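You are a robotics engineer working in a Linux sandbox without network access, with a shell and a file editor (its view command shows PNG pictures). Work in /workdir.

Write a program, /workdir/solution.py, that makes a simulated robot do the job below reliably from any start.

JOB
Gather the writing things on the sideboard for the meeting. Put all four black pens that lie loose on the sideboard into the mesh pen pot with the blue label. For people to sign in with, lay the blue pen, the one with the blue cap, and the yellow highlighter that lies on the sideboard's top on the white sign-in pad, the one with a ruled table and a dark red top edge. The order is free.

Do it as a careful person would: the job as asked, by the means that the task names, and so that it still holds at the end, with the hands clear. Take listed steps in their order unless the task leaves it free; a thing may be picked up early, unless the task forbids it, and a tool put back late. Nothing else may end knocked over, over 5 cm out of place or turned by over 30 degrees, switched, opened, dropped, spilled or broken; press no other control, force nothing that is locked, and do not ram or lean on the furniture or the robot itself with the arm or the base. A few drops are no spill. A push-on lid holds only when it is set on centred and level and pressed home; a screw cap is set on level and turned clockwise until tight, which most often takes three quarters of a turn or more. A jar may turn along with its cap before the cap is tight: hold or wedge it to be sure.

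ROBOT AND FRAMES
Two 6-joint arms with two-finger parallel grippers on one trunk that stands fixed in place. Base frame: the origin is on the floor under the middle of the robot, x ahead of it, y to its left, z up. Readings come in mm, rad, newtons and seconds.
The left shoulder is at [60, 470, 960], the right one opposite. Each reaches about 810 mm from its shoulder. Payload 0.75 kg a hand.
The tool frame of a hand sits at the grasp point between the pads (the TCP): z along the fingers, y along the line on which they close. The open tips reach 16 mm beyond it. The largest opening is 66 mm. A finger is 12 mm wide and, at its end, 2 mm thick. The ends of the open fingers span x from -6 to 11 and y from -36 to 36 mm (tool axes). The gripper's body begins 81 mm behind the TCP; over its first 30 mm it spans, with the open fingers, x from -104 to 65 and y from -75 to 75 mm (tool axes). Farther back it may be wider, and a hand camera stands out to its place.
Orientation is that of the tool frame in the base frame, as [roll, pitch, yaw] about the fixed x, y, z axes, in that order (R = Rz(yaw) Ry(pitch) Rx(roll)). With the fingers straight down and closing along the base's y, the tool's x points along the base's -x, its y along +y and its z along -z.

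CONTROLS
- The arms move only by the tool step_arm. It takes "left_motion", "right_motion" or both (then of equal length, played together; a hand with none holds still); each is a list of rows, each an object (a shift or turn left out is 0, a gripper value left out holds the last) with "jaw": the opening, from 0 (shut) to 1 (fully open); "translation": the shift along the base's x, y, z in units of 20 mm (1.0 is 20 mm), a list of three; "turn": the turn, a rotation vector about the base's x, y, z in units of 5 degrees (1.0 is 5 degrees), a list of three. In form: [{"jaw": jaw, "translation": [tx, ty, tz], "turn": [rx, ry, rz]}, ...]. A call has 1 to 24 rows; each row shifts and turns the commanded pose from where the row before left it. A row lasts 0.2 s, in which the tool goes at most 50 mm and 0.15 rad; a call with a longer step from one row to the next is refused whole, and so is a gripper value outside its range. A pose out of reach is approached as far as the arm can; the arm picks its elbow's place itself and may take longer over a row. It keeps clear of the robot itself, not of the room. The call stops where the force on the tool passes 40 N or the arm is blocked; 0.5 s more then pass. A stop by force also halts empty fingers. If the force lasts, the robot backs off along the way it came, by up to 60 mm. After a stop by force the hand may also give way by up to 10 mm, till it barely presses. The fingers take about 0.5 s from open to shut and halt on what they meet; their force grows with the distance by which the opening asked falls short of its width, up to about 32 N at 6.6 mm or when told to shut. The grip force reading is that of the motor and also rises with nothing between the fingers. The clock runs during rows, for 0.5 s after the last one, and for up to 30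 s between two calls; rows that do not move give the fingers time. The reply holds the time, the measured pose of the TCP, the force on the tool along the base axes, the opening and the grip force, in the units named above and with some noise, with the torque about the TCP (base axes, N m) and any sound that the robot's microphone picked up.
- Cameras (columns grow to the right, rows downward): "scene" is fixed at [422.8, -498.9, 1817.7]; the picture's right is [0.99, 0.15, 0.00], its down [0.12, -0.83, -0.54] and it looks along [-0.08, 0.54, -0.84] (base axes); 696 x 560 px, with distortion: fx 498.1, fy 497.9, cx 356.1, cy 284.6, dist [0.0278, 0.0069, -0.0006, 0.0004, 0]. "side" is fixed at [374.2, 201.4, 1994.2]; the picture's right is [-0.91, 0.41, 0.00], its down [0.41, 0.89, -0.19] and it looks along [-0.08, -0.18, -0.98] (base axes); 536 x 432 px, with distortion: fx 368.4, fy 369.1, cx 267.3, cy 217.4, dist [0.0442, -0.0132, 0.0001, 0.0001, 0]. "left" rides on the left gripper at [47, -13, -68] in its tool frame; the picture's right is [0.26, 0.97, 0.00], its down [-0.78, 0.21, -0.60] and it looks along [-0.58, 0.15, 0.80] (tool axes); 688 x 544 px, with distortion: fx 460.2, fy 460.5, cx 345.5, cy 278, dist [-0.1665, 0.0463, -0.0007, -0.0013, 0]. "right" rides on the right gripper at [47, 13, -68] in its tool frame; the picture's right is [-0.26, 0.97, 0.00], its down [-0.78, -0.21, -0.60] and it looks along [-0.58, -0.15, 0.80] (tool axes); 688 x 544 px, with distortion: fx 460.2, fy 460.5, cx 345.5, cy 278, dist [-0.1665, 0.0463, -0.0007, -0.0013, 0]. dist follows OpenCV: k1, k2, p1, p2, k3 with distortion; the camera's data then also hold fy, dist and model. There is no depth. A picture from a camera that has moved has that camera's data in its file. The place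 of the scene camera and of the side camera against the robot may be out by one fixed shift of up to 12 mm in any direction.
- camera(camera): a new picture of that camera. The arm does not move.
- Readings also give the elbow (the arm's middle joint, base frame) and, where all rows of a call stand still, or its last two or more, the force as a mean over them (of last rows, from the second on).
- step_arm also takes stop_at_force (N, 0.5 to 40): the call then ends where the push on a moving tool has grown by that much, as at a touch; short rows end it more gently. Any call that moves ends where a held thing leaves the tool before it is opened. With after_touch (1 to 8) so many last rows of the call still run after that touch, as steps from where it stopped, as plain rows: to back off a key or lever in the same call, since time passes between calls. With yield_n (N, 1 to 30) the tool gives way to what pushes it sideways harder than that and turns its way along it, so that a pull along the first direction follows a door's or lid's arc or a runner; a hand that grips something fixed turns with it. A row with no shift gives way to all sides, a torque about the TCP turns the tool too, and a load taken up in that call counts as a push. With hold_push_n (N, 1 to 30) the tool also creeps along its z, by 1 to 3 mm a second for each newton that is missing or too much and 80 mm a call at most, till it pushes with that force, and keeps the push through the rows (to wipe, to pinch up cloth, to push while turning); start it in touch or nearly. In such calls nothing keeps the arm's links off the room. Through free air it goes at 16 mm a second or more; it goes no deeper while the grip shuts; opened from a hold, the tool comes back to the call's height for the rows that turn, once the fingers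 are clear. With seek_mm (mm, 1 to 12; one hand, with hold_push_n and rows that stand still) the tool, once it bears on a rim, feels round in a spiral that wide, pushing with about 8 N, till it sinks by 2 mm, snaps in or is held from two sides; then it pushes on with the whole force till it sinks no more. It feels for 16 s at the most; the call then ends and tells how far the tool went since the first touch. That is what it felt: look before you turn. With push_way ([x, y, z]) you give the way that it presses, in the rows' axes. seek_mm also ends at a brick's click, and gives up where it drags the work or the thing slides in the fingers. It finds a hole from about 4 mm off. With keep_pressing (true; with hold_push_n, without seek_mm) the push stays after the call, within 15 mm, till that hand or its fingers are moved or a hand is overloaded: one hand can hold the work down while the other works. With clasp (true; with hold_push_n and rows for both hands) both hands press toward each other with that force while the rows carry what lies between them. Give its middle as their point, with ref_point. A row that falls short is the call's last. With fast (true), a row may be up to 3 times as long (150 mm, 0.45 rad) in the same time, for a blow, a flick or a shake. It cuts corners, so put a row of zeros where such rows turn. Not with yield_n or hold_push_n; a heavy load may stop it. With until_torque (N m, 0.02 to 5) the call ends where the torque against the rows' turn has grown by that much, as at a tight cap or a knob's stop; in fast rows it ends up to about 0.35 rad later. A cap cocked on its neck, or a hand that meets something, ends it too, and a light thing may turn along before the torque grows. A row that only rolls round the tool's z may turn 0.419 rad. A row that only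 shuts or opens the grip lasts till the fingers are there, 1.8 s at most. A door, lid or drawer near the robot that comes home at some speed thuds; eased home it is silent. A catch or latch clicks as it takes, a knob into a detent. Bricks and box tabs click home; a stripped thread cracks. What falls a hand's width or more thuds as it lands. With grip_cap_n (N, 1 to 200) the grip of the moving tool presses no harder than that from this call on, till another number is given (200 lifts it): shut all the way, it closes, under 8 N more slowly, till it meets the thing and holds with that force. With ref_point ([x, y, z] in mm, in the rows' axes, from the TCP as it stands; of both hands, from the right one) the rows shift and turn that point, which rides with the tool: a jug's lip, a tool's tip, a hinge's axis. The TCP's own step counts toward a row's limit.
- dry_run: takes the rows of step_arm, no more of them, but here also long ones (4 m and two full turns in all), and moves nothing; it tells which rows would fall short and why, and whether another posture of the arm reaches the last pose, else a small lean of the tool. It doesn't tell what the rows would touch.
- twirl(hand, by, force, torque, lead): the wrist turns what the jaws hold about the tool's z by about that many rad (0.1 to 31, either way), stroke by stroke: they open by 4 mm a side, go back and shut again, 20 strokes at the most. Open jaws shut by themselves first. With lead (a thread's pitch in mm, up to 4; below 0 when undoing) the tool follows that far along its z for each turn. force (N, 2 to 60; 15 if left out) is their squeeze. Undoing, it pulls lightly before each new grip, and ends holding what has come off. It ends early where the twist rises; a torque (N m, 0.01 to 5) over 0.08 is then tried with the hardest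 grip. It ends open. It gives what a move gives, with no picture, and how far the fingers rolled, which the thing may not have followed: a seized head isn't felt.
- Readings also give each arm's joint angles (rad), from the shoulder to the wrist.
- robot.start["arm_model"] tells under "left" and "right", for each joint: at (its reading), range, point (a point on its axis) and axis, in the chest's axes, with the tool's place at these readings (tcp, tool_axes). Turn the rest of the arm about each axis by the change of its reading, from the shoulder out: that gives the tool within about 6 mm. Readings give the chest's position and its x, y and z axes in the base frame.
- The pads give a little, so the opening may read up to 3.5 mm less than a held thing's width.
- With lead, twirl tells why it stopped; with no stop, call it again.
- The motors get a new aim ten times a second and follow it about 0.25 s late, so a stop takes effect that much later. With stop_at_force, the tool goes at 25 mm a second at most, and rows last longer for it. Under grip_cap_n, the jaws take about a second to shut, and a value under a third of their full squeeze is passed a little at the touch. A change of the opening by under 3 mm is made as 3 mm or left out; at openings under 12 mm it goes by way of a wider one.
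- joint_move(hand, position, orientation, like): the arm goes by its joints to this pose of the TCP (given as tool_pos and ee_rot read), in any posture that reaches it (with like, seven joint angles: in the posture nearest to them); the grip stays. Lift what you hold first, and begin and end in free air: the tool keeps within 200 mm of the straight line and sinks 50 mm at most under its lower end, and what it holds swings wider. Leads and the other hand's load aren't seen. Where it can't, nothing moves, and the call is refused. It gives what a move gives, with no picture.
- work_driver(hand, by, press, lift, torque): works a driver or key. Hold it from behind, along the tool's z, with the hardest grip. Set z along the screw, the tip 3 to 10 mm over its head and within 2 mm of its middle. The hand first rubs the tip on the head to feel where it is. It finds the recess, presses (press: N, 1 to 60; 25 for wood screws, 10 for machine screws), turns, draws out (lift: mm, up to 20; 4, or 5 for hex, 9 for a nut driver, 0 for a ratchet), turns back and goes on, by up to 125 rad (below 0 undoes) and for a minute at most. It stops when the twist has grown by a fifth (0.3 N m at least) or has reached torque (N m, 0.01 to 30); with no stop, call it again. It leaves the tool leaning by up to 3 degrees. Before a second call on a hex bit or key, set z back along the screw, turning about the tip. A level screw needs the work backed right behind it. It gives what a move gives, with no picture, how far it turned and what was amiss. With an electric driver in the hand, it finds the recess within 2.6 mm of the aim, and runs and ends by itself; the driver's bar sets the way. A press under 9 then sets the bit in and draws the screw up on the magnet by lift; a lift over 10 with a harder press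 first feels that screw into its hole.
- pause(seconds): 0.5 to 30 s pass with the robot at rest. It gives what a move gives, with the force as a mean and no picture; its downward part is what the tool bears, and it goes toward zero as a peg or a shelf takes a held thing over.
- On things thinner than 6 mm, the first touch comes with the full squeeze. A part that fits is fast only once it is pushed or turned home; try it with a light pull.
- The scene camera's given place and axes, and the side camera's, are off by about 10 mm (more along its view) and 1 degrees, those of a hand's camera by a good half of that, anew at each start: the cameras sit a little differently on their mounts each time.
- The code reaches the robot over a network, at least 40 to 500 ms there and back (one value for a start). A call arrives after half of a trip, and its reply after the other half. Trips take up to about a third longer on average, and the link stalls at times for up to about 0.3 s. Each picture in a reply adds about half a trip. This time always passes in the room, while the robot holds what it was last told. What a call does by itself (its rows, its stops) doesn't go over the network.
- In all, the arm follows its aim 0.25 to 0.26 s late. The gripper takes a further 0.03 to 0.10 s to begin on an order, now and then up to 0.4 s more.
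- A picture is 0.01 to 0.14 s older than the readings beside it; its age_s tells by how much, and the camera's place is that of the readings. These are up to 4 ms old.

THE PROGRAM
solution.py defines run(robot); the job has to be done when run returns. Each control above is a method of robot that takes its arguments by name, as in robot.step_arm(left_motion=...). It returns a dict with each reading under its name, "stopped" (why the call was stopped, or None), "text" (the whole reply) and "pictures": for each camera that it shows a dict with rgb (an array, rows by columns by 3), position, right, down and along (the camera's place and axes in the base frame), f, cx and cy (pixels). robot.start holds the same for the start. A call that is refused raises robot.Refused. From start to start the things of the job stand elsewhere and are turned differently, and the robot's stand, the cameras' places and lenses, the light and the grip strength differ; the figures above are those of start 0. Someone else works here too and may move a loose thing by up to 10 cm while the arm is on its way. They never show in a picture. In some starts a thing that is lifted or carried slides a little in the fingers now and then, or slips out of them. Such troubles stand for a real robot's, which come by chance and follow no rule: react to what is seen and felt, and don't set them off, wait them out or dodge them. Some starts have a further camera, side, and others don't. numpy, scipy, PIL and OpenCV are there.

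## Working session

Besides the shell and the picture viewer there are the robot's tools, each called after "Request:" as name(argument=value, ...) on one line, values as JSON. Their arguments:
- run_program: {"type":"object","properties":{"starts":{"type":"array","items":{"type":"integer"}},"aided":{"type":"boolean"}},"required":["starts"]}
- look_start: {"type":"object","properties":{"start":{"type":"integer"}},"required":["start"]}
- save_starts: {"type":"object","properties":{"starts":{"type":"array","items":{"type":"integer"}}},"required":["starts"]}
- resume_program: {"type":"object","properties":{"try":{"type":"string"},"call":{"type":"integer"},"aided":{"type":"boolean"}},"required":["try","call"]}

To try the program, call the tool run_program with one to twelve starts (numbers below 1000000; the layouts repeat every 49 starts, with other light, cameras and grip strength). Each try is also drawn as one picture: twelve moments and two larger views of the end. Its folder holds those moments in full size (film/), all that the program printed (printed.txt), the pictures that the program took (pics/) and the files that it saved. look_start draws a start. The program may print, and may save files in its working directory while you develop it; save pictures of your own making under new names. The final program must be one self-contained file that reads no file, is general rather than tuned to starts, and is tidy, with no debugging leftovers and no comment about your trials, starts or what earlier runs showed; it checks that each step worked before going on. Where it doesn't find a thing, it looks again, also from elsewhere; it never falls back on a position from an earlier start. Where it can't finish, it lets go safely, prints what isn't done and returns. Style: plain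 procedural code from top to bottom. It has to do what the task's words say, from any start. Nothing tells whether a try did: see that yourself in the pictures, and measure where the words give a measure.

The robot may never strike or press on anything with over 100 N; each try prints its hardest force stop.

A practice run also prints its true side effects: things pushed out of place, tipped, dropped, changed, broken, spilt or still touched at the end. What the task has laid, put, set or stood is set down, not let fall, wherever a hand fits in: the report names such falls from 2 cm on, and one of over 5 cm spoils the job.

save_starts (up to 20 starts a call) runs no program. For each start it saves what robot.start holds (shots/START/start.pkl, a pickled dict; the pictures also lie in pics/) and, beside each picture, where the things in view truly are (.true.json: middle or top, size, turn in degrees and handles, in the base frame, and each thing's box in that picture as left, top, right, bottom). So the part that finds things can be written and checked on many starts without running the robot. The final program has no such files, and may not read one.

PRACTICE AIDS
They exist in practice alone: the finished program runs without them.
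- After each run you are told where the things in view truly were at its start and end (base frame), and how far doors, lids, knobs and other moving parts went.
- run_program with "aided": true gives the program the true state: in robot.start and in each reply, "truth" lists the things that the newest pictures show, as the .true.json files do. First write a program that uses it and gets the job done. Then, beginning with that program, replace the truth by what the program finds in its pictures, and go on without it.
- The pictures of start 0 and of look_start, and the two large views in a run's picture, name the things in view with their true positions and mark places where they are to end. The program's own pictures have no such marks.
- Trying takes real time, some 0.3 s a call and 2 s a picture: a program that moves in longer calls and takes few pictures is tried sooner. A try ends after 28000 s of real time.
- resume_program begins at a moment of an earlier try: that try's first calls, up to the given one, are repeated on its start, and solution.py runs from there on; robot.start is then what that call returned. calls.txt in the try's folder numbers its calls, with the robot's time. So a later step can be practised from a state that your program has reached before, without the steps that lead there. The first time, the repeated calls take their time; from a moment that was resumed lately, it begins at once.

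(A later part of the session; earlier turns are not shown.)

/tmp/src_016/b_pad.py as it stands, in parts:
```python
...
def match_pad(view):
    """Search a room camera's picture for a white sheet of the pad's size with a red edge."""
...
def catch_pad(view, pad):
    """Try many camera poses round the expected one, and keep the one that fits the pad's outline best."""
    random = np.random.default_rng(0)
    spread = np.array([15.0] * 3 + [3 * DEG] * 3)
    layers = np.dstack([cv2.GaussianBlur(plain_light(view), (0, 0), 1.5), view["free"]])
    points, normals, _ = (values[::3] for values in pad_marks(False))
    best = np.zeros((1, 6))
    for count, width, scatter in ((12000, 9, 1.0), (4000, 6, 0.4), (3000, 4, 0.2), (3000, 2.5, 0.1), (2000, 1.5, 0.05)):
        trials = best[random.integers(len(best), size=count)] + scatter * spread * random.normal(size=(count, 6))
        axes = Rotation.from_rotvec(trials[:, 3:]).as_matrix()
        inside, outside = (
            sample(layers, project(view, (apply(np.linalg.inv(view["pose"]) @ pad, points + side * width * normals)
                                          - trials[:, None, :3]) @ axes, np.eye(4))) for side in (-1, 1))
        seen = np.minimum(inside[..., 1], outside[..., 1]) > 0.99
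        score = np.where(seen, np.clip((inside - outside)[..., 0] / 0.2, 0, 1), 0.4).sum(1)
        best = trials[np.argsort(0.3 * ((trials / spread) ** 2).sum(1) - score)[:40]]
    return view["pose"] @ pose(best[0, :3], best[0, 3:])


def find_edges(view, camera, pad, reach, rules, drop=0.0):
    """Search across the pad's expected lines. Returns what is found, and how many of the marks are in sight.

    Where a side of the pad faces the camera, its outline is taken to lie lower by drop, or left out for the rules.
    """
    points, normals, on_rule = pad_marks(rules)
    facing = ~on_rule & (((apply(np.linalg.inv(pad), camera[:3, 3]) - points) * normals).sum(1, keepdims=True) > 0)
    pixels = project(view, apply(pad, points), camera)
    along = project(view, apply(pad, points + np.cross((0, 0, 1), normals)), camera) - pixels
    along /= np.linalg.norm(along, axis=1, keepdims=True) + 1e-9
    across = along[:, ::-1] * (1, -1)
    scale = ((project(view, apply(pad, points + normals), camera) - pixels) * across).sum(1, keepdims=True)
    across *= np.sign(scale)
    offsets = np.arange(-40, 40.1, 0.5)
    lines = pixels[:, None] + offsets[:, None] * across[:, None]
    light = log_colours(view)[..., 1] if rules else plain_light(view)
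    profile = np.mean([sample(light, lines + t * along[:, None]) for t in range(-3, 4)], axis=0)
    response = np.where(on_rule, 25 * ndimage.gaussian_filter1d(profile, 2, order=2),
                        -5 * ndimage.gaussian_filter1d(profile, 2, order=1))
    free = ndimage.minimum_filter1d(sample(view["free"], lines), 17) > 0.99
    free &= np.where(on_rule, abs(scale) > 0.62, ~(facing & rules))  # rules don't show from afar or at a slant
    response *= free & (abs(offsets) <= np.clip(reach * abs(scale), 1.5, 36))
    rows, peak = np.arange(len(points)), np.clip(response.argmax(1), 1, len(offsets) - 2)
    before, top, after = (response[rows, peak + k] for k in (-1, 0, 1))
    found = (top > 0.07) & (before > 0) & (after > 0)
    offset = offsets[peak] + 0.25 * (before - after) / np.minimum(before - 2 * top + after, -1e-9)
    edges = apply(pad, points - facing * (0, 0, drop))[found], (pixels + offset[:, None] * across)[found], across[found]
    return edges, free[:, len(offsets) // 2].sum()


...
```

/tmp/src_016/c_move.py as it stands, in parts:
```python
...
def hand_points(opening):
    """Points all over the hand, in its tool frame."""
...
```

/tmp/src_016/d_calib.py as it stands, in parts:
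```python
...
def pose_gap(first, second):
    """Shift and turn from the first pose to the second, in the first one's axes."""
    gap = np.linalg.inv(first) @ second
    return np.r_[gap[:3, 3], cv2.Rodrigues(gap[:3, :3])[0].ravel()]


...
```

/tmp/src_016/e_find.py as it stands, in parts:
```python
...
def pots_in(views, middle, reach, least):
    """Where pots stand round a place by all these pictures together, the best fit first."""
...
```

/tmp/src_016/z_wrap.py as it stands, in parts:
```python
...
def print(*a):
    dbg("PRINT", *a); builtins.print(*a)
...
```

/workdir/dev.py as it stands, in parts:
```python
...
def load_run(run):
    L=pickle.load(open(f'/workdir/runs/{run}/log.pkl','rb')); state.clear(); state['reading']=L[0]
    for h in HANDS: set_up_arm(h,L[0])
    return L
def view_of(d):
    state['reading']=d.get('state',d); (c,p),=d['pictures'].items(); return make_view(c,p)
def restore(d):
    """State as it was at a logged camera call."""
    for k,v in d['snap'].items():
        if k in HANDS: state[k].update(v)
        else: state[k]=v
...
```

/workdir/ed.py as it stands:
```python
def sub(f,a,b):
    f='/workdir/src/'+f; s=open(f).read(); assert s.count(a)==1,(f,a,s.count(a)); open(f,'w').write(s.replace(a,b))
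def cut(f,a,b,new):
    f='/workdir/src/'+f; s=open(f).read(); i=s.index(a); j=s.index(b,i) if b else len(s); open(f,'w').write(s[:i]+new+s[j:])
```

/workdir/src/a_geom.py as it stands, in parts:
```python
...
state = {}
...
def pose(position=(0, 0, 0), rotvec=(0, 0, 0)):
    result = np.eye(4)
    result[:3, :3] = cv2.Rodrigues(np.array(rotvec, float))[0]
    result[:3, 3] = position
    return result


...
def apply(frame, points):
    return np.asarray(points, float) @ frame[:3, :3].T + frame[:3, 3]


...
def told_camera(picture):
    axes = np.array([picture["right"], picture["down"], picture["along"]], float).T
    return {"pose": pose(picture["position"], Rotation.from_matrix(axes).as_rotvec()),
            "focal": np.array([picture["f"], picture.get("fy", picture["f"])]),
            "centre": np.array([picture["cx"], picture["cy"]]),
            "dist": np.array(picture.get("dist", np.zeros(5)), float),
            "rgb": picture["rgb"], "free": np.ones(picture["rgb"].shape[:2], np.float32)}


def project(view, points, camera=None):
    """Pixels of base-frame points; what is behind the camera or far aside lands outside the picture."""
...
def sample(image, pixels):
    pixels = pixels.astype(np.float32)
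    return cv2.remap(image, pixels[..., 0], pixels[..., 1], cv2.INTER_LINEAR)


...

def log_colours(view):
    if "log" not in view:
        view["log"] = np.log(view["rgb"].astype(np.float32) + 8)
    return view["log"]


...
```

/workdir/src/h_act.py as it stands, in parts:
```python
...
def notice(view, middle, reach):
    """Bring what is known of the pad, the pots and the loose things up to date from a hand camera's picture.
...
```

```bash
cd /workdir; for s in 102 86 80 83; do echo == $s; f=runs/017_start$s/out.txt; n=$(grep -n "PRINT Trying" $f | head -1 | cut -d: -f1); head -$((n+6)) $f | grep -v pots | tac | sed '/PLAN/{x;s/^/x/;/xx/{x;q};x}' | tac | cut -c1-220 | tail -26; done
```

```text
== 102
[69 t127] PLAN ('right', 'black 0.71 [ -30.5 -204.9    4.7] -2', 'pad', 'black 0.71 [-74.5 -60.   12.7] 0', 0.4, 95, array([ 0., 15., -7.]))
[70 t131]    move right [-108.6 -181.4   80.2] err [-0.4  0.3 -0.4] dq [ 0  2 -2  2  3  3] F [19 11  4] open 65.9
[71 t131]   notice right black 0.94 [ -60.9 -166.7    4.7] 1|black 0.92 [ -46.8 -155.     4.7] 1|black 0.68 [ -30.4 -205.1    4.7] -2 known 6
[73 t134]    jaw right 19.4 19.4 0.0
[74 t136]    move right [  -2.  -204.6   47.5] err [ 0.6 -0.2  0. ] dq [ 0  5 -9 -2  7  1] F [-26  -8  -5] open 19.4
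[75 t137]    move right [  -2.  -204.6   38.5] err [-0.  -0.7  0.9] dq [-1  0 -3  0  5 -2] F [28  9  3] open 19.4
[76 t139]    move right [  -2.  -204.6   30.5] err [-0.2 -0.4  0.2] dq [ 0 -4  7 -1 -5 -4] F [5 2 7] open 19.4
[77 t141]    move right [  -2.  -204.6   16. ] err [-0.4  0.2 -0.2] dq [ 1 -4  9 -4 -9  1] F [-12  -4   3] open 19.4
[78 t143]    jaw right 0 9.4 19.4
[79 t143]       TRUE gel pen [ -29 -213    5] y-91 t90
[79 t143]    ! stopped in row 7 (right hand): the held thing left the tool; the commanded pose is now the measured one []
[80 t147]    jaw right 20 20.2 0.2
[81 t149]    move right [  -3.1 -204.    80.3] err [ 0.  -0.6 -3.2] dq [-1  8 -6  1  7  2] F [-2 -2 -9] open 20.2
[81 t149] PRINT Trying again, as the right arm was stopped in row 7 (right hand): the held thing left the tool; the commanded pose is now the measured one.
[82 t154]    move left [-392.   589.8  300.1] err [-0.7  0.6  2.5] dq [-2 -2 -9  5  3 -4] F [8 0 9] open 65.9
[83 t156]    move right [-139.7 -146.3  173.6] err [ 0.4 -1.2 -2.7] dq [ -1  -6  18  -3 -16  -8] F [23  9  8] open 65.9
[84 t156]   notice right black 0.94 [-91.2 -91.8  12.7] -1|black 0.89 [ -60.9 -166.6    4.7] 1|black 0.88 [ -46.9 -155.     4.7] 1|black 0.59 [ -29.2 -213.     4.7] 0 known 6
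[84 t156] PLAN ('right', 'black 0.59 [ -29.2 -213.     4.7] 0', 'pad', 'black 0.59 [-74.5 -60.   12.7] 0', 0.14, 99, array([  0.,  22., -13.]))
[85 t163]    move left [-226.   133.6  263.2] err [-0.7  1.8  0.4] dq [  0 -10  15   2  -6  -4] F [-14  17 -13] open 65.9
== 86
[112 t215] PLAN ('right', 'black 0.38 [ -30.3 -203.7    4.7] 1', 'pad', 'black 0.38 [-90.6   8.8  12.7] 30', -0.64, 99, array([  0.,  22., -20.]))
[113 t220]    move right [-105.9 -167.3   76.7] err [-0.  -0.3  0. ] dq [-1  0 -1  1  1  2] F [17 16  2] open 66.0
[114 t220]   notice right black 0.47 [ -29.5 -207.2    4.7] -3 known 6
[116 t223]    jaw right 19.4 19.8 0.0
[117 t225]    move right [   2.3 -203.8   48.8] err [-0.8  0.8 -0.3] dq [ 1 -1  2  2 -1  5] F [-18 -11  -2] open 19.8
[118 t226]    move right [   2.3 -203.8   39.8] err [ 0.6 -0.   0.6] dq [ 1  0 -1 -5 -1  4] F [3 4 7] open 19.8
[119 t228]    move right [   2.3 -203.8   31.8] err [-0.5 -0.4  0.4] dq [ 1 -3  5 -4 -1  5] F [3 3 6] open 19.8
[120 t230]    move right [   2.3 -203.8   17.3] err [ 0.5 -0.3  0.7] dq [ 1  1 -2 -4  2  5] F [6 5 8] open 19.7
[121 t231]    jaw right 0 9.0 33.4
[122 t231]       TRUE gel pen [ -30 -206   26] y88 t86
[122 t233]    move right [   2.6 -203.8   42.6] err [ 0.   0.  -0.8] dq [-2  4 -5  6  4 -9] F [  0  -1 -10] open 9.0
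[123 t233]       TRUE gel pen [ -31 -206   42] y89 t86
[123 t235]    move right [   2.6 -203.8   58. ] err [-0.3  0.2 -0. ] dq [ 0 -3  5  1 -5 -4] F [-2 -1 -9] open 9.0
[124 t235]       TRUE gel pen [ -35 -131    5] y104 t90
[124 t235]    ! stopped in row 5 (right hand): the held thing left the tool; the commanded pose is now the measured one []
[125 t238]    jaw right 20 20.0 0.0
[126 t240]    move right [-18.2 -74.  110.3] err [ 0.  -0.4 -6.1] dq [ 0  5 10  0 -6  8] F [-19 -20  -8] open 20.0
[126 t240] PRINT Trying again, as the right arm was stopped in row 5 (right hand): the held thing left the tool; the commanded pose is now the measured one.
[127 t245]    move left [-320.   559.8  300. ] err [ 1. -0. -0.] dq [-5  0  0  5 -5 -9] F [ 8 -1  8] open 66.0
[128 t247]    move right [-139.8 -146.8  173.5] err [ 0.1  1.4 -1.4] dq [ 6  7 -6 -8  4  4] F [19 15  8] open 65.8
[129 t247]   notice right black 0.84 [ -33.4 -133.     4.7] 15|black 0.77 [-73.2 -83.7  12.7] -0 known 6
[129 t247] PLAN ('right', 'black 0.84 [ -33.4 -133.     4.7] 15', 'pad', 'black 0.84 [-74.5   0.   12.7] 0', 0.66, 70, array([ 0., 15.,  0.]))
[130 t254]    move left [-221.1  138.   255.2] err [ 0.6 -1.3 -0.6] dq [-3  5 -7  5  2 -5] F [-12  12 -11] open 66.0
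== 80
[110 t245] PLAN ('right', 'black 0.62 [-89.4 -47.9  12.7] 0', 'pot', 'black 0.62 [ -93.3 -304.    85.3] 180', 1.0, 24, array([ 0., 35.,  0.]))
[112 t254]    move right [-180.5  -36.7  157. ] err [ 0.1  0.4 -1. ] dq [ 0 -2  6  1 -9  2] F [-5 -9 -5] open 65.5
[113 t256]    move right [-180.5  -36.7   77.7] err [-0.5  0.4 -1.8] dq [ 0  0  6  1 -9 -2] F [1 4 8] open 65.5
[114 t256]   notice right black 0.66 [-89.9 -45.2  12.7] 2 known 5
[116 t260]    jaw right 19.4 19.7 0.1
[117 t262]    move right [-137.1  -46.5   54.5] err [-0.4 -0.8 -2.7] dq [ -3  -1  10   2 -12   2] F [2 4 7] open 19.7
[118 t264]    move right [-137.1  -46.5   45.5] err [-0.2 -0.9 -0.3] dq [-2 -4  6  1 -6  2] F [1 2 5] open 19.7
[119 t266]    move right [-137.1  -46.5   37.5] err [-0.2  0.  -0.8] dq [-1 -1  5  1 -8  1] F [2 3 7] open 19.7
[120 t267]    move right [-137.1  -46.5   23. ] err [0.9 0.1 1.8] dq [ 0 -2 -1 -5  0  1] F [3 5 9] open 19.8
[121 t267]       TRUE gel pen [-89 -44  13] y91 t90
[121 t269]    jaw right 0 8.5 24.4
[122 t269]       TRUE gel pen [-93 -54  13] y-90 t90
[122 t269]    ! stopped in row 7 (right hand): the held thing left the tool; the commanded pose is now the measured one []
[123 t275]    jaw right 20 20.0 0.0
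[124 t277]    move right [-136.8  -45.3   91.1] err [-0.6 -1.2 -1.3] dq [ 0  1  0  3  7 -2] F [ 0 -1 -9] open 20.0
[124 t277] PRINT Trying again, as the right arm was stopped in row 7 (right hand): the held thing left the tool; the commanded pose is now the measured one.
[125 t281]    move left [-332.2  544.9  299.9] err [-0.6  0.9  1.3] dq [ 6 -1 -4 -1  3  2] F [ 9 -2 10] open 66.0
[126 t284]    move right [-168.   -16.3  155.5] err [ 0.6  1.1 -2.5] dq [ 0  3  3  1 -7 -1] F [-14 -18 -12] open 65.8
[127 t284]   notice right blue  0.98 [-112.5  118.1    4.7] -179|black 0.52 [-92.1 -51.7  12.7] 4 known 5
[127 t284] PLAN ('right', 'black 0.46 [ -57.3 -148.4    4.7] -3', 'pot', 'black 0.46 [ -93.3 -304.    85.3] 180', 1.0, 24, array([ 0., 35.,  0.]))
[128 t291]    move left [-227.6  133.4  262.9] err [0.6 1.  0.3] dq [ 2 -1  1  0  1  0] F [-10  13  -8] open 66.0
== 83
[219 t439] PLAN ('right', 'blue  0.98 [-111.1  117.7    4.7] 180', 'pad', 'blue  0.98 [-44.4 -39.2  12.7] 150', 0.58, 70, array([180.,  15.,   0.]))
[220 t448]    move left [-253.9  608.1  300. ] err [ 1.1  0.6 -1.4] dq [ 0  3  3  2 -3  6] F [10 -1  8] open 65.8
[221 t453]    move right [-182.7  129.    82.3] err [-0.2  0.1 -1. ] dq [ 0  3 -2  2  2 -3] F [ -9 -24  -5] open 66.0
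[222 t453]   notice right highl 1.00 [-31.6  17.   16. ] -43|blue  1.04 [-112.9  118.2    4.7] 180 known 2
[223 t458]    jaw right 16.12849884833592 15.9 0.1
[224 t460]    move right [-115.5  119.8   46.7] err [-0.8 -0.1  0.6] dq [ 1 -7 12  1 -8  5] F [-15 -25  -4] open 15.9
[225 t461]    move right [-115.5  119.8   37.7] err [1.4 0.  1.3] dq [-3  1 -6  2  1 -3] F [3 5 7] open 15.9
[226 t463]    move right [-115.5  119.8   29.7] err [ 0.1 -0.3  0.5] dq [-2  1 -3  4  4  2] F [3 6 6] open 15.9
[227 t464]    move right [-115.5  119.8   15.2] err [0.1 1.  8.3] dq [  3  -5 -17  -6  16  -6] F [ 9 16 20] open 16.9
[228 t464]       TRUE gel pen [-112  125    5] y-92 t90; sign-in pad [2 9 4] y-91 t0; highlighter [-26  11  16] y-135 t90; highlighter ca [-60  45  16] y-135 t90
[228 t466]    jaw right 0 0.0 22.0
[229 t466]       TRUE gel pen [-112  129    5] y-91 t90
[229 t467]    jaw right 20 19.3 0.0
[230 t469]    move right [-115.1  124.3   63.8] err [-2.  -0.8 -1.4] dq [  2 -18  37   2 -25   6] F [-2 -4 -9] open 20.0
[230 t469] PRINT Trying again, as the blue pen isn't in the fingers.
[231 t472]    move right [-193.2  133.6  132.8] err [-0.3  0.3 -2.1] dq [-1  1  4  6 -3  1] F [ 4  7 -6] open 66.0
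[232 t472]   notice right highl 1.00 [-33.3  19.8  16. ] -42|blue  0.99 [-111.8  128.9    4.7] 178 known 2
[232 t472] PLAN ('right', 'blue  0.99 [-111.8  128.9    4.7] 178', 'pad', 'blue  0.99 [-18.7 -49.7  12.7] 165', 0.68, 70, array([180.,  22.,   0.]))
[233 t477]    move right [-191.9  143.3   73.8] err [-0.2 -0.1 -0.3] dq [ 0 -4  9  1 -8  6] F [2 5 7] open 66.0
```

```bash
cd /workdir; dmesg 2>&1 | tail -20; ls -la runs/017_start108/.link runs/017_start50/.link; cat > t69.py <<'E'
import resource,tracemalloc
from dev import *
print('after import',resource.getrusage(0).ru_maxrss/1e3)
L=load_run('017_start101'); print('after load',resource.getrusage(0).ru_maxrss/1e3)
cams=[i for i,d in enumerate(L) if d['call']=='camera']
print(len(cams))
def meas(name,f):
    tracemalloc.start(); t=time.process_time(); r=f(); print(name,'peak MB',round(tracemalloc.get_traced_memory()[1]/1e6),'kept',round(tracemalloc.get_traced_memory()[0]/1e6),'%.1fs'%(time.process_time()-t)); tracemalloc.stop(); return r
v=view_of(L[cams[0]]); meas('match',lambda: match_pad(v))
restore(L[cams[5]]); v=view_of(L[cams[5]]); meas('catch',lambda: catch_pad(v,state['pad']))
k=[i for i in cams if i>=47][0]; restore(L[k]); state['hand points']=hand_points(20); v=view_of(L[k])
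meas('notice',lambda: notice(v,apply(state['top'],(-50,-170,0)),180))
meas('pots',lambda: pots_in([v]*3, state["top"][:3, 3], 460, 0.55))
meas('plan',next_plan)
print(resource.getrusage(0).ru_maxrss/1e3)
E
python t69.py
```

```text
bash: line 192: dmesg: command not found
runs/017_start108/.link:
total 456
drwxr-xr-x 2 agent agent 4096 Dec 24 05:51 .
drwxr-xr-x 4 agent agent 4096 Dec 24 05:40 ..
-rw-r--r-- 1 agent agent 5157 Jan  1  1970 answer0
-rw-r--r-- 1 agent agent 2117 Jan  1  1970 answer1
-rw-r--r-- 1 agent agent 5074 Jan  1  1970 answer10
-rw-r--r-- 1 agent agent 3507 Jan  1  1970 answer11
-rw-r--r-- 1 agent agent 4918 Jan  1  1970 answer12
-rw-r--r-- 1 agent agent 3347 Jan  1  1970 answer13
-rw-r--r-- 1 agent agent 4912 Jan  1  1970 answer14
-rw-r--r-- 1 agent agent 3347 Jan  1  1970 answer15
-rw-r--r-- 1 agent agent 5088 Jan  1  1970 answer16
-rw-r--r-- 1 agent agent 3507 Jan  1  1970 answer17
-rw-r--r-- 1 agent agent 3275 Jan  1  1970 answer18
-rw-r--r-- 1 agent agent 3925 Jan  1  1970 answer19
-rw-r--r-- 1 agent agent 2115 Jan  1  1970 answer2
-rw-r--r-- 1 agent agent 2350 Jan  1  1970 answer20
-rw-r--r-- 1 agent agent 3923 Jan  1  1970 answer21
-rw-r--r-- 1 agent agent 2346 Jan  1  1970 answer22
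-rw-r--r-- 1 agent agent 4412 Jan  1  1970 answer23
-rw-r--r-- 1 agent agent 2845 Jan  1  1970 answer24
-rw-r--r-- 1 agent agent 4410 Jan  1  1970 answer25
-rw-r--r-- 1 agent agent 2845 Jan  1  1970 answer26
-rw-r--r-- 1 agent agent 3912 Jan  1  1970 answer27
-rw-r--r-- 1 agent agent 2351 Jan  1  1970 answer28
-rw-r--r-- 1 agent agent 3938 Jan  1  1970 answer29
-rw-r--r-- 1 agent agent 4006 Jan  1  1970 answer3
-rw-r--r-- 1 agent agent 2365 Jan  1  1970 answer30
-rw-r--r-- 1 agent agent 3941 Jan  1  1970 answer31
-rw-r--r-- 1 agent agent 2360 Jan  1  1970 answer32
-rw-r--r-- 1 agent agent 3263 Jan  1  1970 answer33
-rw-r--r-- 1 agent agent 5068 Jan  1  1970 answer34
-rw-r--r-- 1 agent agent 3507 Jan  1  1970 answer35
-rw-r--r-- 1 agent agent 5081 Jan  1  1970 answer36
-rw-r--r-- 1 agent agent 3516 Jan  1  1970 answer37
-rw-r--r-- 1 agent agent 4785 Jan  1  1970 answer38
-rw-r--r-- 1 agent agent 2893 Jan  1  1970 answer39
-rw-r--r-- 1 agent agent 5078 Jan  1  1970 answer4
-rw-r--r-- 1 agent agent 5078 Jan  1  1970 answer40
-rw-r--r-- 1 agent agent 3507 Jan  1  1970 answer41
-rw-r--r-- 1 agent agent 3259 Jan  1  1970 answer42
-rw-r--r-- 1 agent agent 5068 Jan  1  1970 answer43
-rw-r--r-- 1 agent agent 3509 Jan  1  1970 answer44
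-rw-r--r-- 1 agent agent 3904 Jan  1  1970 answer45
-rw-r--r-- 1 agent agent 2345 Jan  1  1970 answer46
-rw-r--r-- 1 agent agent 3927 Jan  1  1970 answer47
-rw-r--r-- 1 agent agent 3507 Jan  1  1970 answer5
-rw-r--r-- 1 agent agent 5251 Jan  1  1970 answer6
-rw-r--r-- 1 agent agent 3676 Jan  1  1970 answer7
-rw-r--r-- 1 agent agent 5249 Jan  1  1970 answer8
-rw-r--r-- 1 agent agent 3676 Jan  1  1970 answer9
-rw-r--r-- 1 agent agent   62 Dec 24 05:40 call1
-rw-r--r-- 1 agent agent 1620 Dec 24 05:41 call10
-rw-r--r-- 1 agent agent   61 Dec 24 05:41 call11
-rw-r--r-- 1 agent agent 1310 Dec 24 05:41 call12
-rw-r--r-- 1 agent agent   61 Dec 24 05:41 call13
-rw-r--r-- 1 agent agent  852 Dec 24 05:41 call14
-rw-r--r-- 1 agent agent   61 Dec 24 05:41 call15
-rw-r--r-- 1 agent agent  841 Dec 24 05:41 call16
-rw-r--r-- 1 agent agent   61 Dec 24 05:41 call17
-rw-r--r-- 1 agent agent 3581 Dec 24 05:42 call18
-rw-r--r-- 1 agent agent 2067 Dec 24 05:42 call19
-rw-r--r-- 1 agent agent   61 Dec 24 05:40 call2
-rw-r--r-- 1 agent agent   62 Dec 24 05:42 call20
-rw-r--r-- 1 agent agent 2273 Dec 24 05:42 call21
-rw-r--r-- 1 agent agent   62 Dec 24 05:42 call22
-rw-r--r-- 1 agent agent 1933 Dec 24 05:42 call23
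-rw-r--r-- 1 agent agent   62 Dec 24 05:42 call24
-rw-r--r-- 1 agent agent 1336 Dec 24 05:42 call25
-rw-r--r-- 1 agent agent   62 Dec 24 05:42 call26
-rw-r--r-- 1 agent agent  861 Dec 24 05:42 call27
-rw-r--r-- 1 agent agent   62 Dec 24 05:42 call28
-rw-r--r-- 1 agent agent 1617 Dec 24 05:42 call29
-rw-r--r-- 1 agent agent 1505 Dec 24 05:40 call3
-rw-r--r-- 1 agent agent   62 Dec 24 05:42 call30
-rw-r--r-- 1 agent agent  984 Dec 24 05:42 call31
-rw-r--r-- 1 agent agent   62 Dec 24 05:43 call32
-rw-r--r-- 1 agent agent 2220 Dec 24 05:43 call33
-rw-r--r-- 1 agent agent 3050 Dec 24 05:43 call34
-rw-r--r-- 1 agent agent   61 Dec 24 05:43 call35
-rw-r--r-- 1 agent agent 2195 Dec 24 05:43 call36
-rw-r--r-- 1 agent agent   61 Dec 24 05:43 call37
-rw-r--r-- 1 agent agent  718 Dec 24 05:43 call38
-rw-r--r-- 1 agent agent   61 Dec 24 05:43 call39
-rw-r--r-- 1 agent agent 2886 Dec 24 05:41 call4
-rw-r--r-- 1 agent agent 1500 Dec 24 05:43 call40
-rw-r--r-- 1 agent agent   61 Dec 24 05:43 call41
-rw-r--r-- 1 agent agent 2713 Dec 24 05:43 call42
-rw-r--r-- 1 agent agent 2865 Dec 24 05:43 call43
-rw-r--r-- 1 agent agent   62 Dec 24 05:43 call44
-rw-r--r-- 1 agent agent  846 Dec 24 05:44 call45
-rw-r--r-- 1 agent agent   62 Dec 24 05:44 call46
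-rw-r--r-- 1 agent agent  849 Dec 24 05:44 call47
-rw-r--r-- 1 agent agent   62 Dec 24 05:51 call48
-rw-r--r-- 1 agent agent   61 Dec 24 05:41 call5
-rw-r--r-- 1 agent agent  842 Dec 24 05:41 call6
-rw-r--r-- 1 agent agent   61 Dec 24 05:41 call7
-rw-r--r-- 1 agent agent  382 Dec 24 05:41 call8
-rw-r--r-- 1 agent agent   61 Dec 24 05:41 call9
-rw-r--r-- 1 agent agent    5 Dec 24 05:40 pid
-rw-r--r-- 1 agent agent    0 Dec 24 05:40 up

runs/017_start50/.link:
total 364
drwxr-xr-x 2 agent agent 4096 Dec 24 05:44 .
drwxr-xr-x 4 agent agent 4096 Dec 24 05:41 ..
-rw-r--r-- 1 agent agent 5374 Jan  1  1970 answer0
-rw-r--r-- 1 agent agent 2350 Jan  1  1970 answer1
-rw-r--r-- 1 agent agent 4909 Jan  1  1970 answer10
-rw-r--r-- 1 agent agent 3346 Jan  1  1970 answer11
-rw-r--r-- 1 agent agent 5248 Jan  1  1970 answer12
-rw-r--r-- 1 agent agent 3675 Jan  1  1970 answer13
-rw-r--r-- 1 agent agent 5240 Jan  1  1970 answer14
-rw-r--r-- 1 agent agent 3675 Jan  1  1970 answer15
-rw-r--r-- 1 agent agent 4416 Jan  1  1970 answer16
-rw-r--r-- 1 agent agent 2853 Jan  1  1970 answer17
-rw-r--r-- 1 agent agent 3701 Jan  1  1970 answer18
-rw-r--r-- 1 agent agent 3924 Jan  1  1970 answer19
-rw-r--r-- 1 agent agent 2348 Jan  1  1970 answer2
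-rw-r--r-- 1 agent agent 2345 Jan  1  1970 answer20
-rw-r--r-- 1 agent agent 3946 Jan  1  1970 answer21
-rw-r--r-- 1 agent agent 2373 Jan  1  1970 answer22
-rw-r--r-- 1 agent agent 3921 Jan  1  1970 answer23
-rw-r--r-- 1 agent agent 2344 Jan  1  1970 answer24
-rw-r--r-- 1 agent agent 4913 Jan  1  1970 answer25
-rw-r--r-- 1 agent agent 3348 Jan  1  1970 answer26
-rw-r--r-- 1 agent agent 3911 Jan  1  1970 answer27
-rw-r--r-- 1 agent agent 2344 Jan  1  1970 answer28
-rw-r--r-- 1 agent agent 3925 Jan  1  1970 answer29
-rw-r--r-- 1 agent agent 4160 Jan  1  1970 answer3
-rw-r--r-- 1 agent agent 2350 Jan  1  1970 answer30
-rw-r--r-- 1 agent agent 3946 Jan  1  1970 answer31
-rw-r--r-- 1 agent agent 2365 Jan  1  1970 answer32
-rw-r--r-- 1 agent agent 4136 Jan  1  1970 answer33
-rw-r--r-- 1 agent agent 5081 Jan  1  1970 answer34
-rw-r--r-- 1 agent agent 3506 Jan  1  1970 answer35
-rw-r--r-- 1 agent agent 5086 Jan  1  1970 answer36
-rw-r--r-- 1 agent agent 3515 Jan  1  1970 answer37
-rw-r--r-- 1 agent agent 5077 Jan  1  1970 answer4
-rw-r--r-- 1 agent agent 3506 Jan  1  1970 answer5
-rw-r--r-- 1 agent agent 5073 Jan  1  1970 answer6
-rw-r--r-- 1 agent agent 3506 Jan  1  1970 answer7
-rw-r--r-- 1 agent agent 4905 Jan  1  1970 answer8
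-rw-r--r-- 1 agent agent 3346 Jan  1  1970 answer9
-rw-r--r-- 1 agent agent   62 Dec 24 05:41 call1
-rw-r--r-- 1 agent agent  846 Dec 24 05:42 call10
-rw-r--r-- 1 agent agent   61 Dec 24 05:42 call11
-rw-r--r-- 1 agent agent  686 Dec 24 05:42 call12
-rw-r--r-- 1 agent agent   61 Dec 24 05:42 call13
-rw-r--r-- 1 agent agent  697 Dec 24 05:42 call14
-rw-r--r-- 1 agent agent   61 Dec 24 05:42 call15
-rw-r--r-- 1 agent agent 2858 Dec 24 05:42 call16
-rw-r--r-- 1 agent agent   61 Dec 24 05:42 call17
-rw-r--r-- 1 agent agent 3288 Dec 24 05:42 call18
-rw-r--r-- 1 agent agent 2225 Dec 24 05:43 call19
-rw-r--r-- 1 agent agent   61 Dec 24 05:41 call2
-rw-r--r-- 1 agent agent   62 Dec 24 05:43 call20
-rw-r--r-- 1 agent agent 2089 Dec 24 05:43 call21
-rw-r--r-- 1 agent agent   62 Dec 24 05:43 call22
-rw-r--r-- 1 agent agent 1165 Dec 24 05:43 call23
-rw-r--r-- 1 agent agent   62 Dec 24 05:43 call24
-rw-r--r-- 1 agent agent 2686 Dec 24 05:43 call25
-rw-r--r-- 1 agent agent   62 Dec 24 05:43 call26
-rw-r--r-- 1 agent agent  994 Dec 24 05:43 call27
-rw-r--r-- 1 agent agent   62 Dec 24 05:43 call28
-rw-r--r-- 1 agent agent 1623 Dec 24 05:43 call29
-rw-r--r-- 1 agent agent 1701 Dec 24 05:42 call3
-rw-r--r-- 1 agent agent   62 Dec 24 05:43 call30
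-rw-r--r-- 1 agent agent 1288 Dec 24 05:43 call31
-rw-r--r-- 1 agent agent   62 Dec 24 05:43 call32
-rw-r--r-- 1 agent agent 2394 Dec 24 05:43 call33
-rw-r--r-- 1 agent agent 2573 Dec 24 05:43 call34
-rw-r--r-- 1 agent agent   61 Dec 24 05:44 call35
-rw-r--r-- 1 agent agent 2344 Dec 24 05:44 call36
-rw-r--r-- 1 agent agent   61 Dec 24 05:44 call37
-rw-r--r-- 1 agent agent 2558 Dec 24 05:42 call4
-rw-r--r-- 1 agent agent   61 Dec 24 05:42 call5
-rw-r--r-- 1 agent agent 1616 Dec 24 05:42 call6
-rw-r--r-- 1 agent agent   61 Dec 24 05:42 call7
-rw-r--r-- 1 agent agent 1311 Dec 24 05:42 call8
-rw-r--r-- 1 agent agent   61 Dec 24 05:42 call9
-rw-r--r-- 1 agent agent    5 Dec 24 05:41 pid
-rw-r--r-- 1 agent agent    0 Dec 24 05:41 up
after import 92.584
after load 160.684
48
match peak MB 36 kept 5 0.7s
catch peak MB 119 kept 4 0.4s
notice peak MB 44 kept 11 2.3s
pots peak MB 47 kept 0 0.4s
plan peak MB 0 kept 0 3.1s
289.788
```

```bash
cd /workdir; sed -n '/^\[24[0-9] /p' runs/017_start86/out.txt | grep -v pots | cut -c1-250; cat > t70.py <<'E'
# insertion statistics: final heights of the pens in the pot, and the last descent's readings
import re,glob,pickle,sys,numpy as np
for f in sorted(glob.glob('runs/01[1-9]*/out.txt')+glob.glob('runs/02*/out.txt')):
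    lines=open(f).read().split('\n'); out=[]
    for i,l in enumerate(lines):
        if re.search(r"jaw right 30 ",l):
            mv=[x for x in lines[i-12:i] if 'move right' in x][-1]
            m=re.search(r"err \[(.*?)\] dq .* F \[(.*?)\] open (.*)",mv)
            tr=[x for x in lines[i-1:i] if 'TRUE' in x]
            z=re.findall(r"gel pen \[.*? (\d+)\] y\S+ t(\d+)",tr[0]) if tr else []
            out.append(f"{float(m[1].split()[2]):.1f}/{m[2].split()[2]}/{m[3]} {','.join(a for a,b in z)}")
    print(f[5:-8],' | '.join(out))
E
python t70.py
```

```text
[241 t463]       TRUE gel pen [ -89 -283  148] y-41 t165
[241 t466]    move right [ -89.3 -284.   194. ] err [ 0.1 -1.   0.1] dq [-3 -3  4 -1 -5  0] F [15  6  6] open 8.4
[242 t466]       TRUE gel pen [ -91 -282  114] y-40 t166; gel pen [ -87 -271   70] y-95 t144; gel pen [ -90 -298   73] y-16 t148; gel pen [ -82 -288   76] y-107 t154
[242 t468]    move right [ -92.8 -284.   154. ] err [ 1.4 -0.8  6. ] dq [-3 -7 -7 -2 -2 -3] F [ 2  2 12] open 8.4
[243 t468]       TRUE gel pen [ -88 -293   72] y-16 t146; gel pen [ -91 -282   79] y-107 t160
[243 t470]    move right [ -94.5 -284.   134. ] err [ 7.6  1.3 21.1] dq [ -3 -18 -25 -18 -20   0] F [16  6 27] open 8.4
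[245 t470]       TRUE gel pen [ -77 -278  101] y-64 t143; gel pen [ -87 -264   72] y-94 t145; gel pen [ -90 -283   70] y-121 t143
[245 t472]    jaw right 30 30.4 0.0
[246 t474]    move right [-113.  -284.5  185.9] err [-3.  -1.9 -8. ] dq [ -7  -1  18  15  -3 -12] F [ 2  0 -9] open 30.4
[246 t474] PLAN ('left', 'highl 1.00 [-121.6  423.4    8. ] -0', 'pad', 'highl 1.00 [-50.  24.  16.] -45', 0.47, 62, array([ 0., 38.,  7.]))
[248 t484]    move right [-320.  -380.2  300. ] err [-1.9 -0.2 -6.2] dq [ -2 -22  38   3 -28  -6] F [ 2  1 -9] open 66.0
[249 t488]    move left [-198.9  405.6   70.3] err [-0.3 -1.1 -0.5] dq [-2  2  0 -2 -1 -4] F [11 -8  2] open 66.0
011_start0 
011_start12 0.6/6/8.7 75 | 0.4/6/8.5 70,76 | -0.2/6/8.6 77,75 | -4.5/6/8.5 73,74
011_start34 -0.2/9/8.6 75 | -0.2/8/8.4 70,75 | 1.3/7/8.4 76 | 19.0/30/8.6 74,82
011_start37 
011_start38 2.6/6/8.6 70 | -1.8/1/8.6 76 | 1.5/8/8.6 76,73 | -0.8/8/8.6 71,72
011_start9 -0.2/7/8.4 74 | 0.1/7/8.4 70 | 0.8/7/8.4 69 | 2.9/8/8.4 74
012_start0 -0.9/7/8.6 77 | -0.9/6/8.6 76,77 | -1.3/7/8.6 80,70 | -0.7/8/8.3 70
012_start1019 0.6/8/8.8 70 | 0.8/8/8.8 76 | 0.0/8/8.8 73 | -0.4/8/8.4 73
012_start103 0.7/8/8.5 70 | -0.3/7/8.5 70 | 0.3/8/8.5 72 | -0.4/8/8.5 
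012_start37 0.5/7/8.5 75 | 0.1/8/8.5 77,70 | -0.8/7/8.5 78,74 | -1.4/7/8.5 73
012_start59 -1.5/6/8.6 75 | 0.8/8/8.6 70,77 | 0.1/6/8.6 71,75 | -2.1/0/8.4 76,74
012_start73 -0.5/8/8.3 70 | -1.2/7/8.3 76 | 1.5/7/8.3 71 | -1.5/8/8.3 72
013_start51 -1.1/6/8.4  | -0.2/6/8.4  | -0.7/6/8.4  | -2.7/8/8.4 
013_start52 -0.6/7/8.4  | -1.4/8/8.4  | -0.5/7/8.4  | -0.5/7/8.4 
013_start54 0.6/9/8.4  | 0.5/6/8.6  | 0.3/8/8.4  | 1.0/7/8.4 
013_start55 -0.9/7/8.4  | -0.4/7/8.4  | -0.9/7/8.4  | -1.5/7/8.4 
013_start57 -0.8/8/8.4  | -0.4/7/8.4  | -0.8/8/8.4  | -1.4/8/8.4 
013_start60 -1.4/7/8.1  | -2.2/8/8.4  | -2.6/7/8.4  | -0.3/6/8.4 
013_start62 0.3/7/8.6  | -0.1/6/8.6  | -0.2/7/8.6  | -1.8/6/8.4 
013_start63 -2.6/7/8.4  | -0.1/6/8.4  | -2.5/7/8.4  | -0.8/7/8.4 
014_start2 -0.3/7/8.7 75 | -1.1/6/8.7 75,71 | -1.4/6/8.7 73,74 | 22.8/29/8.5 79
014_start3 0.9/7/8.7 70 | -0.4/7/8.4 75 | -0.8/7/8.4 72,74 | -0.1/6/8.4 71,71
014_start5 0.4/8/8.5 69 | -0.0/8/8.4 76,70 | 0.2/8/8.4 74,77 | 0.1/8/8.3 74
014_start8 -0.4/8/8.5 70 | 0.1/8/8.5 76 | -1.6/6/8.5 76 | -2.1/8/8.5 76
016_start10 -0.1/7/8.5 74 | -0.5/7/8.2 76 | -0.4/7/8.4 74
016_start19 -0.0/7/8.5 69 | -2.1/4/8.4 78 | -1.3/8/8.4 70 | -2.2/6/8.4 70
016_start21 -1.0/8/8.6 70 | -1.0/8/8.6 75 | 0.2/6/8.3 59 | -0.3/9/8.6 
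016_start25 0.7/8/8.7 74 | -0.6/8/8.4 72,70 | -0.9/8/8.4 71,76 | -1.6/7/8.7 74,73
017_start101 -1.2/8/8.7 71 | 0.2/7/8.7 75 | 0.5/7/8.7 70,73 | -0.1/6/8.4 74
017_start102 -0.4/8/8.6 74 | -1.2/5/8.6 70,74 | 0.0/7/8.6 72,73,70 | 0.8/7/8.6 73
017_start108 
017_start111 0.1/7/8.4 70 | 0.3/8/8.5 75 | -2.0/6/8.2 72,72 | -1.4/7/8.2 73,72
017_start50 
017_start65 
017_start70 -1.0/8/8.4 70 | -1.4/7/8.4 75 | -1.0/6/8.4 74,71 | 2.5/6/8.4 74
017_start78 
017_start80 -1.6/7/8.5 75 | -1.1/8/8.5 75 | -1.1/8/8.5 76,70 | -2.7/7/8.5 74,75
017_start83 -0.3/8/8.5 70 | 0.3/8/8.4 77 | -0.2/8/8.5 72 | 0.1/8/8.4 77
017_start86 0.9/7/8.5 75 | -0.6/7/8.5 70,77 | 0.1/7/8.3 78 | 21.1/27/8.4 101,72,70
017_start87 
```

View /workdir/runs/017_start86/film.png

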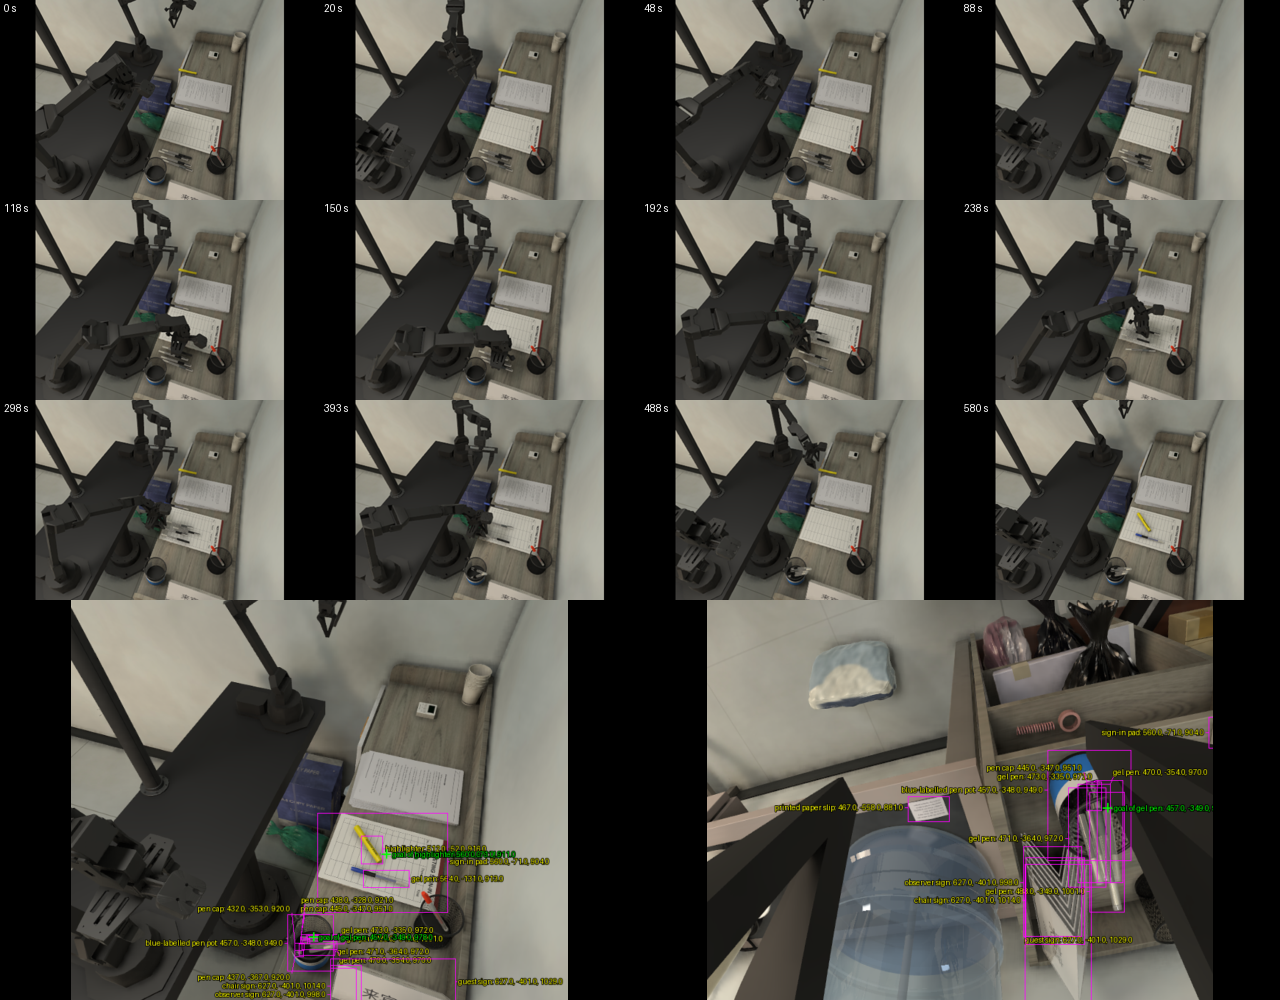

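```bash
cd /workdir; python - <<'E'
from ed import *
sub('a_geom.py','''def log_colours(view):
    if "log" not in view:
        view["log"] = np.log(view["rgb"].astype(np.float32) + 8)
    return view["log"]
''','''def log_colours(view):
    return cv2.LUT(view["rgb"], np.log(np.arange(256, dtype=np.float32) + 8))
''')
sub('a_geom.py','''            "rgb": picture["rgb"], "free"''','''            "rgb": np.ascontiguousarray(picture["rgb"], np.uint8), "free"''')
cut('b_pad.py','''    best = np.zeros((1, 6))
''','''def find_edges''','''    points, normals = apply(np.linalg.inv(view["pose"]) @ pad, points), normals @ (view["pose"].T @ pad)[:3, :3].T

    def misfit(trials, width):
        axes = Rotation.from_rotvec(trials[:, 3:]).as_matrix()
        inside, outside = (sample(layers, project(view, (points + side * normals - trials[:, None, :3]) @ axes, np.eye(4)))
                           for side in (-width, width))
        seen = np.minimum(inside[..., 1], outside[..., 1]) > 0.99
        fit = np.where(seen, np.clip((inside - outside)[..., 0] / 0.2, 0, 1), 0.4)
        return 0.3 * ((trials / spread) ** 2).sum(1) - fit.sum(1)

    best = np.zeros((1, 6))
    for count, width, scatter in ((12000, 9, 1.0), (4000, 6, 0.4), (3000, 4, 0.2), (3000, 2.5, 0.1), (2000, 1.5, 0.05)):
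        trials = best[random.integers(len(best), size=count)] + scatter * spread * random.normal(size=(count, 6))
        best = trials[np.argsort(np.concatenate([misfit(part, width) for part in np.split(trials, count // 1000)]))[:40]]
    return view["pose"] @ pose(best[0, :3], best[0, 3:])


''')
sub('b_pad.py','''normals @ (view["pose"].T @ pad)[:3, :3].T''','''normals @ pad[:3, :3].T @ view["pose"][:3, :3]''')
E
cat > t71.py <<'E'
from dev import *
L=load_run('017_start101'); cams=[i for i,d in enumerate(L) if d['call']=='camera']
old={}
exec(''.join(open(f).read() for f in sorted(glob.glob('/tmp/src_016/[a-y]_*.py'))),old); 
for k in cams[2:8]:
    restore(L[k]); v=view_of(L[k]); old['state'].update(state)
    print(pose_gap(catch_pad(dict(v),state['pad']),old['catch_pad'](dict(v),state['pad'])), abs(log_colours(v)-old['log_colours'](dict(v))).max(), L[k]['pictures'][L[k]['kw']['camera']]['rgb'].dtype)
E
python t71.py; python t69.py
```

```text
[0. 0. 0. 0. 0. 0.] 0.0 uint8
[0. 0. 0. 0. 0. 0.] 0.0 uint8
[-0. -0. -0.  0.  0.  0.] 0.0 uint8
[0. 0. 0. 0. 0. 0.] 0.0 uint8
[0. 0. 0. 0. 0. 0.] 0.0 uint8
[0. 0. 0. 0. 0. 0.] 0.0 uint8
after import 93.08
after load 160.952
48
match peak MB 36 kept 0 0.6s
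catch peak MB 13 kept 0 0.2s
notice peak MB 40 kept 6 2.3s
pots peak MB 47 kept 0 0.4s
plan peak MB 0 kept 0 3.5s
223.424
```

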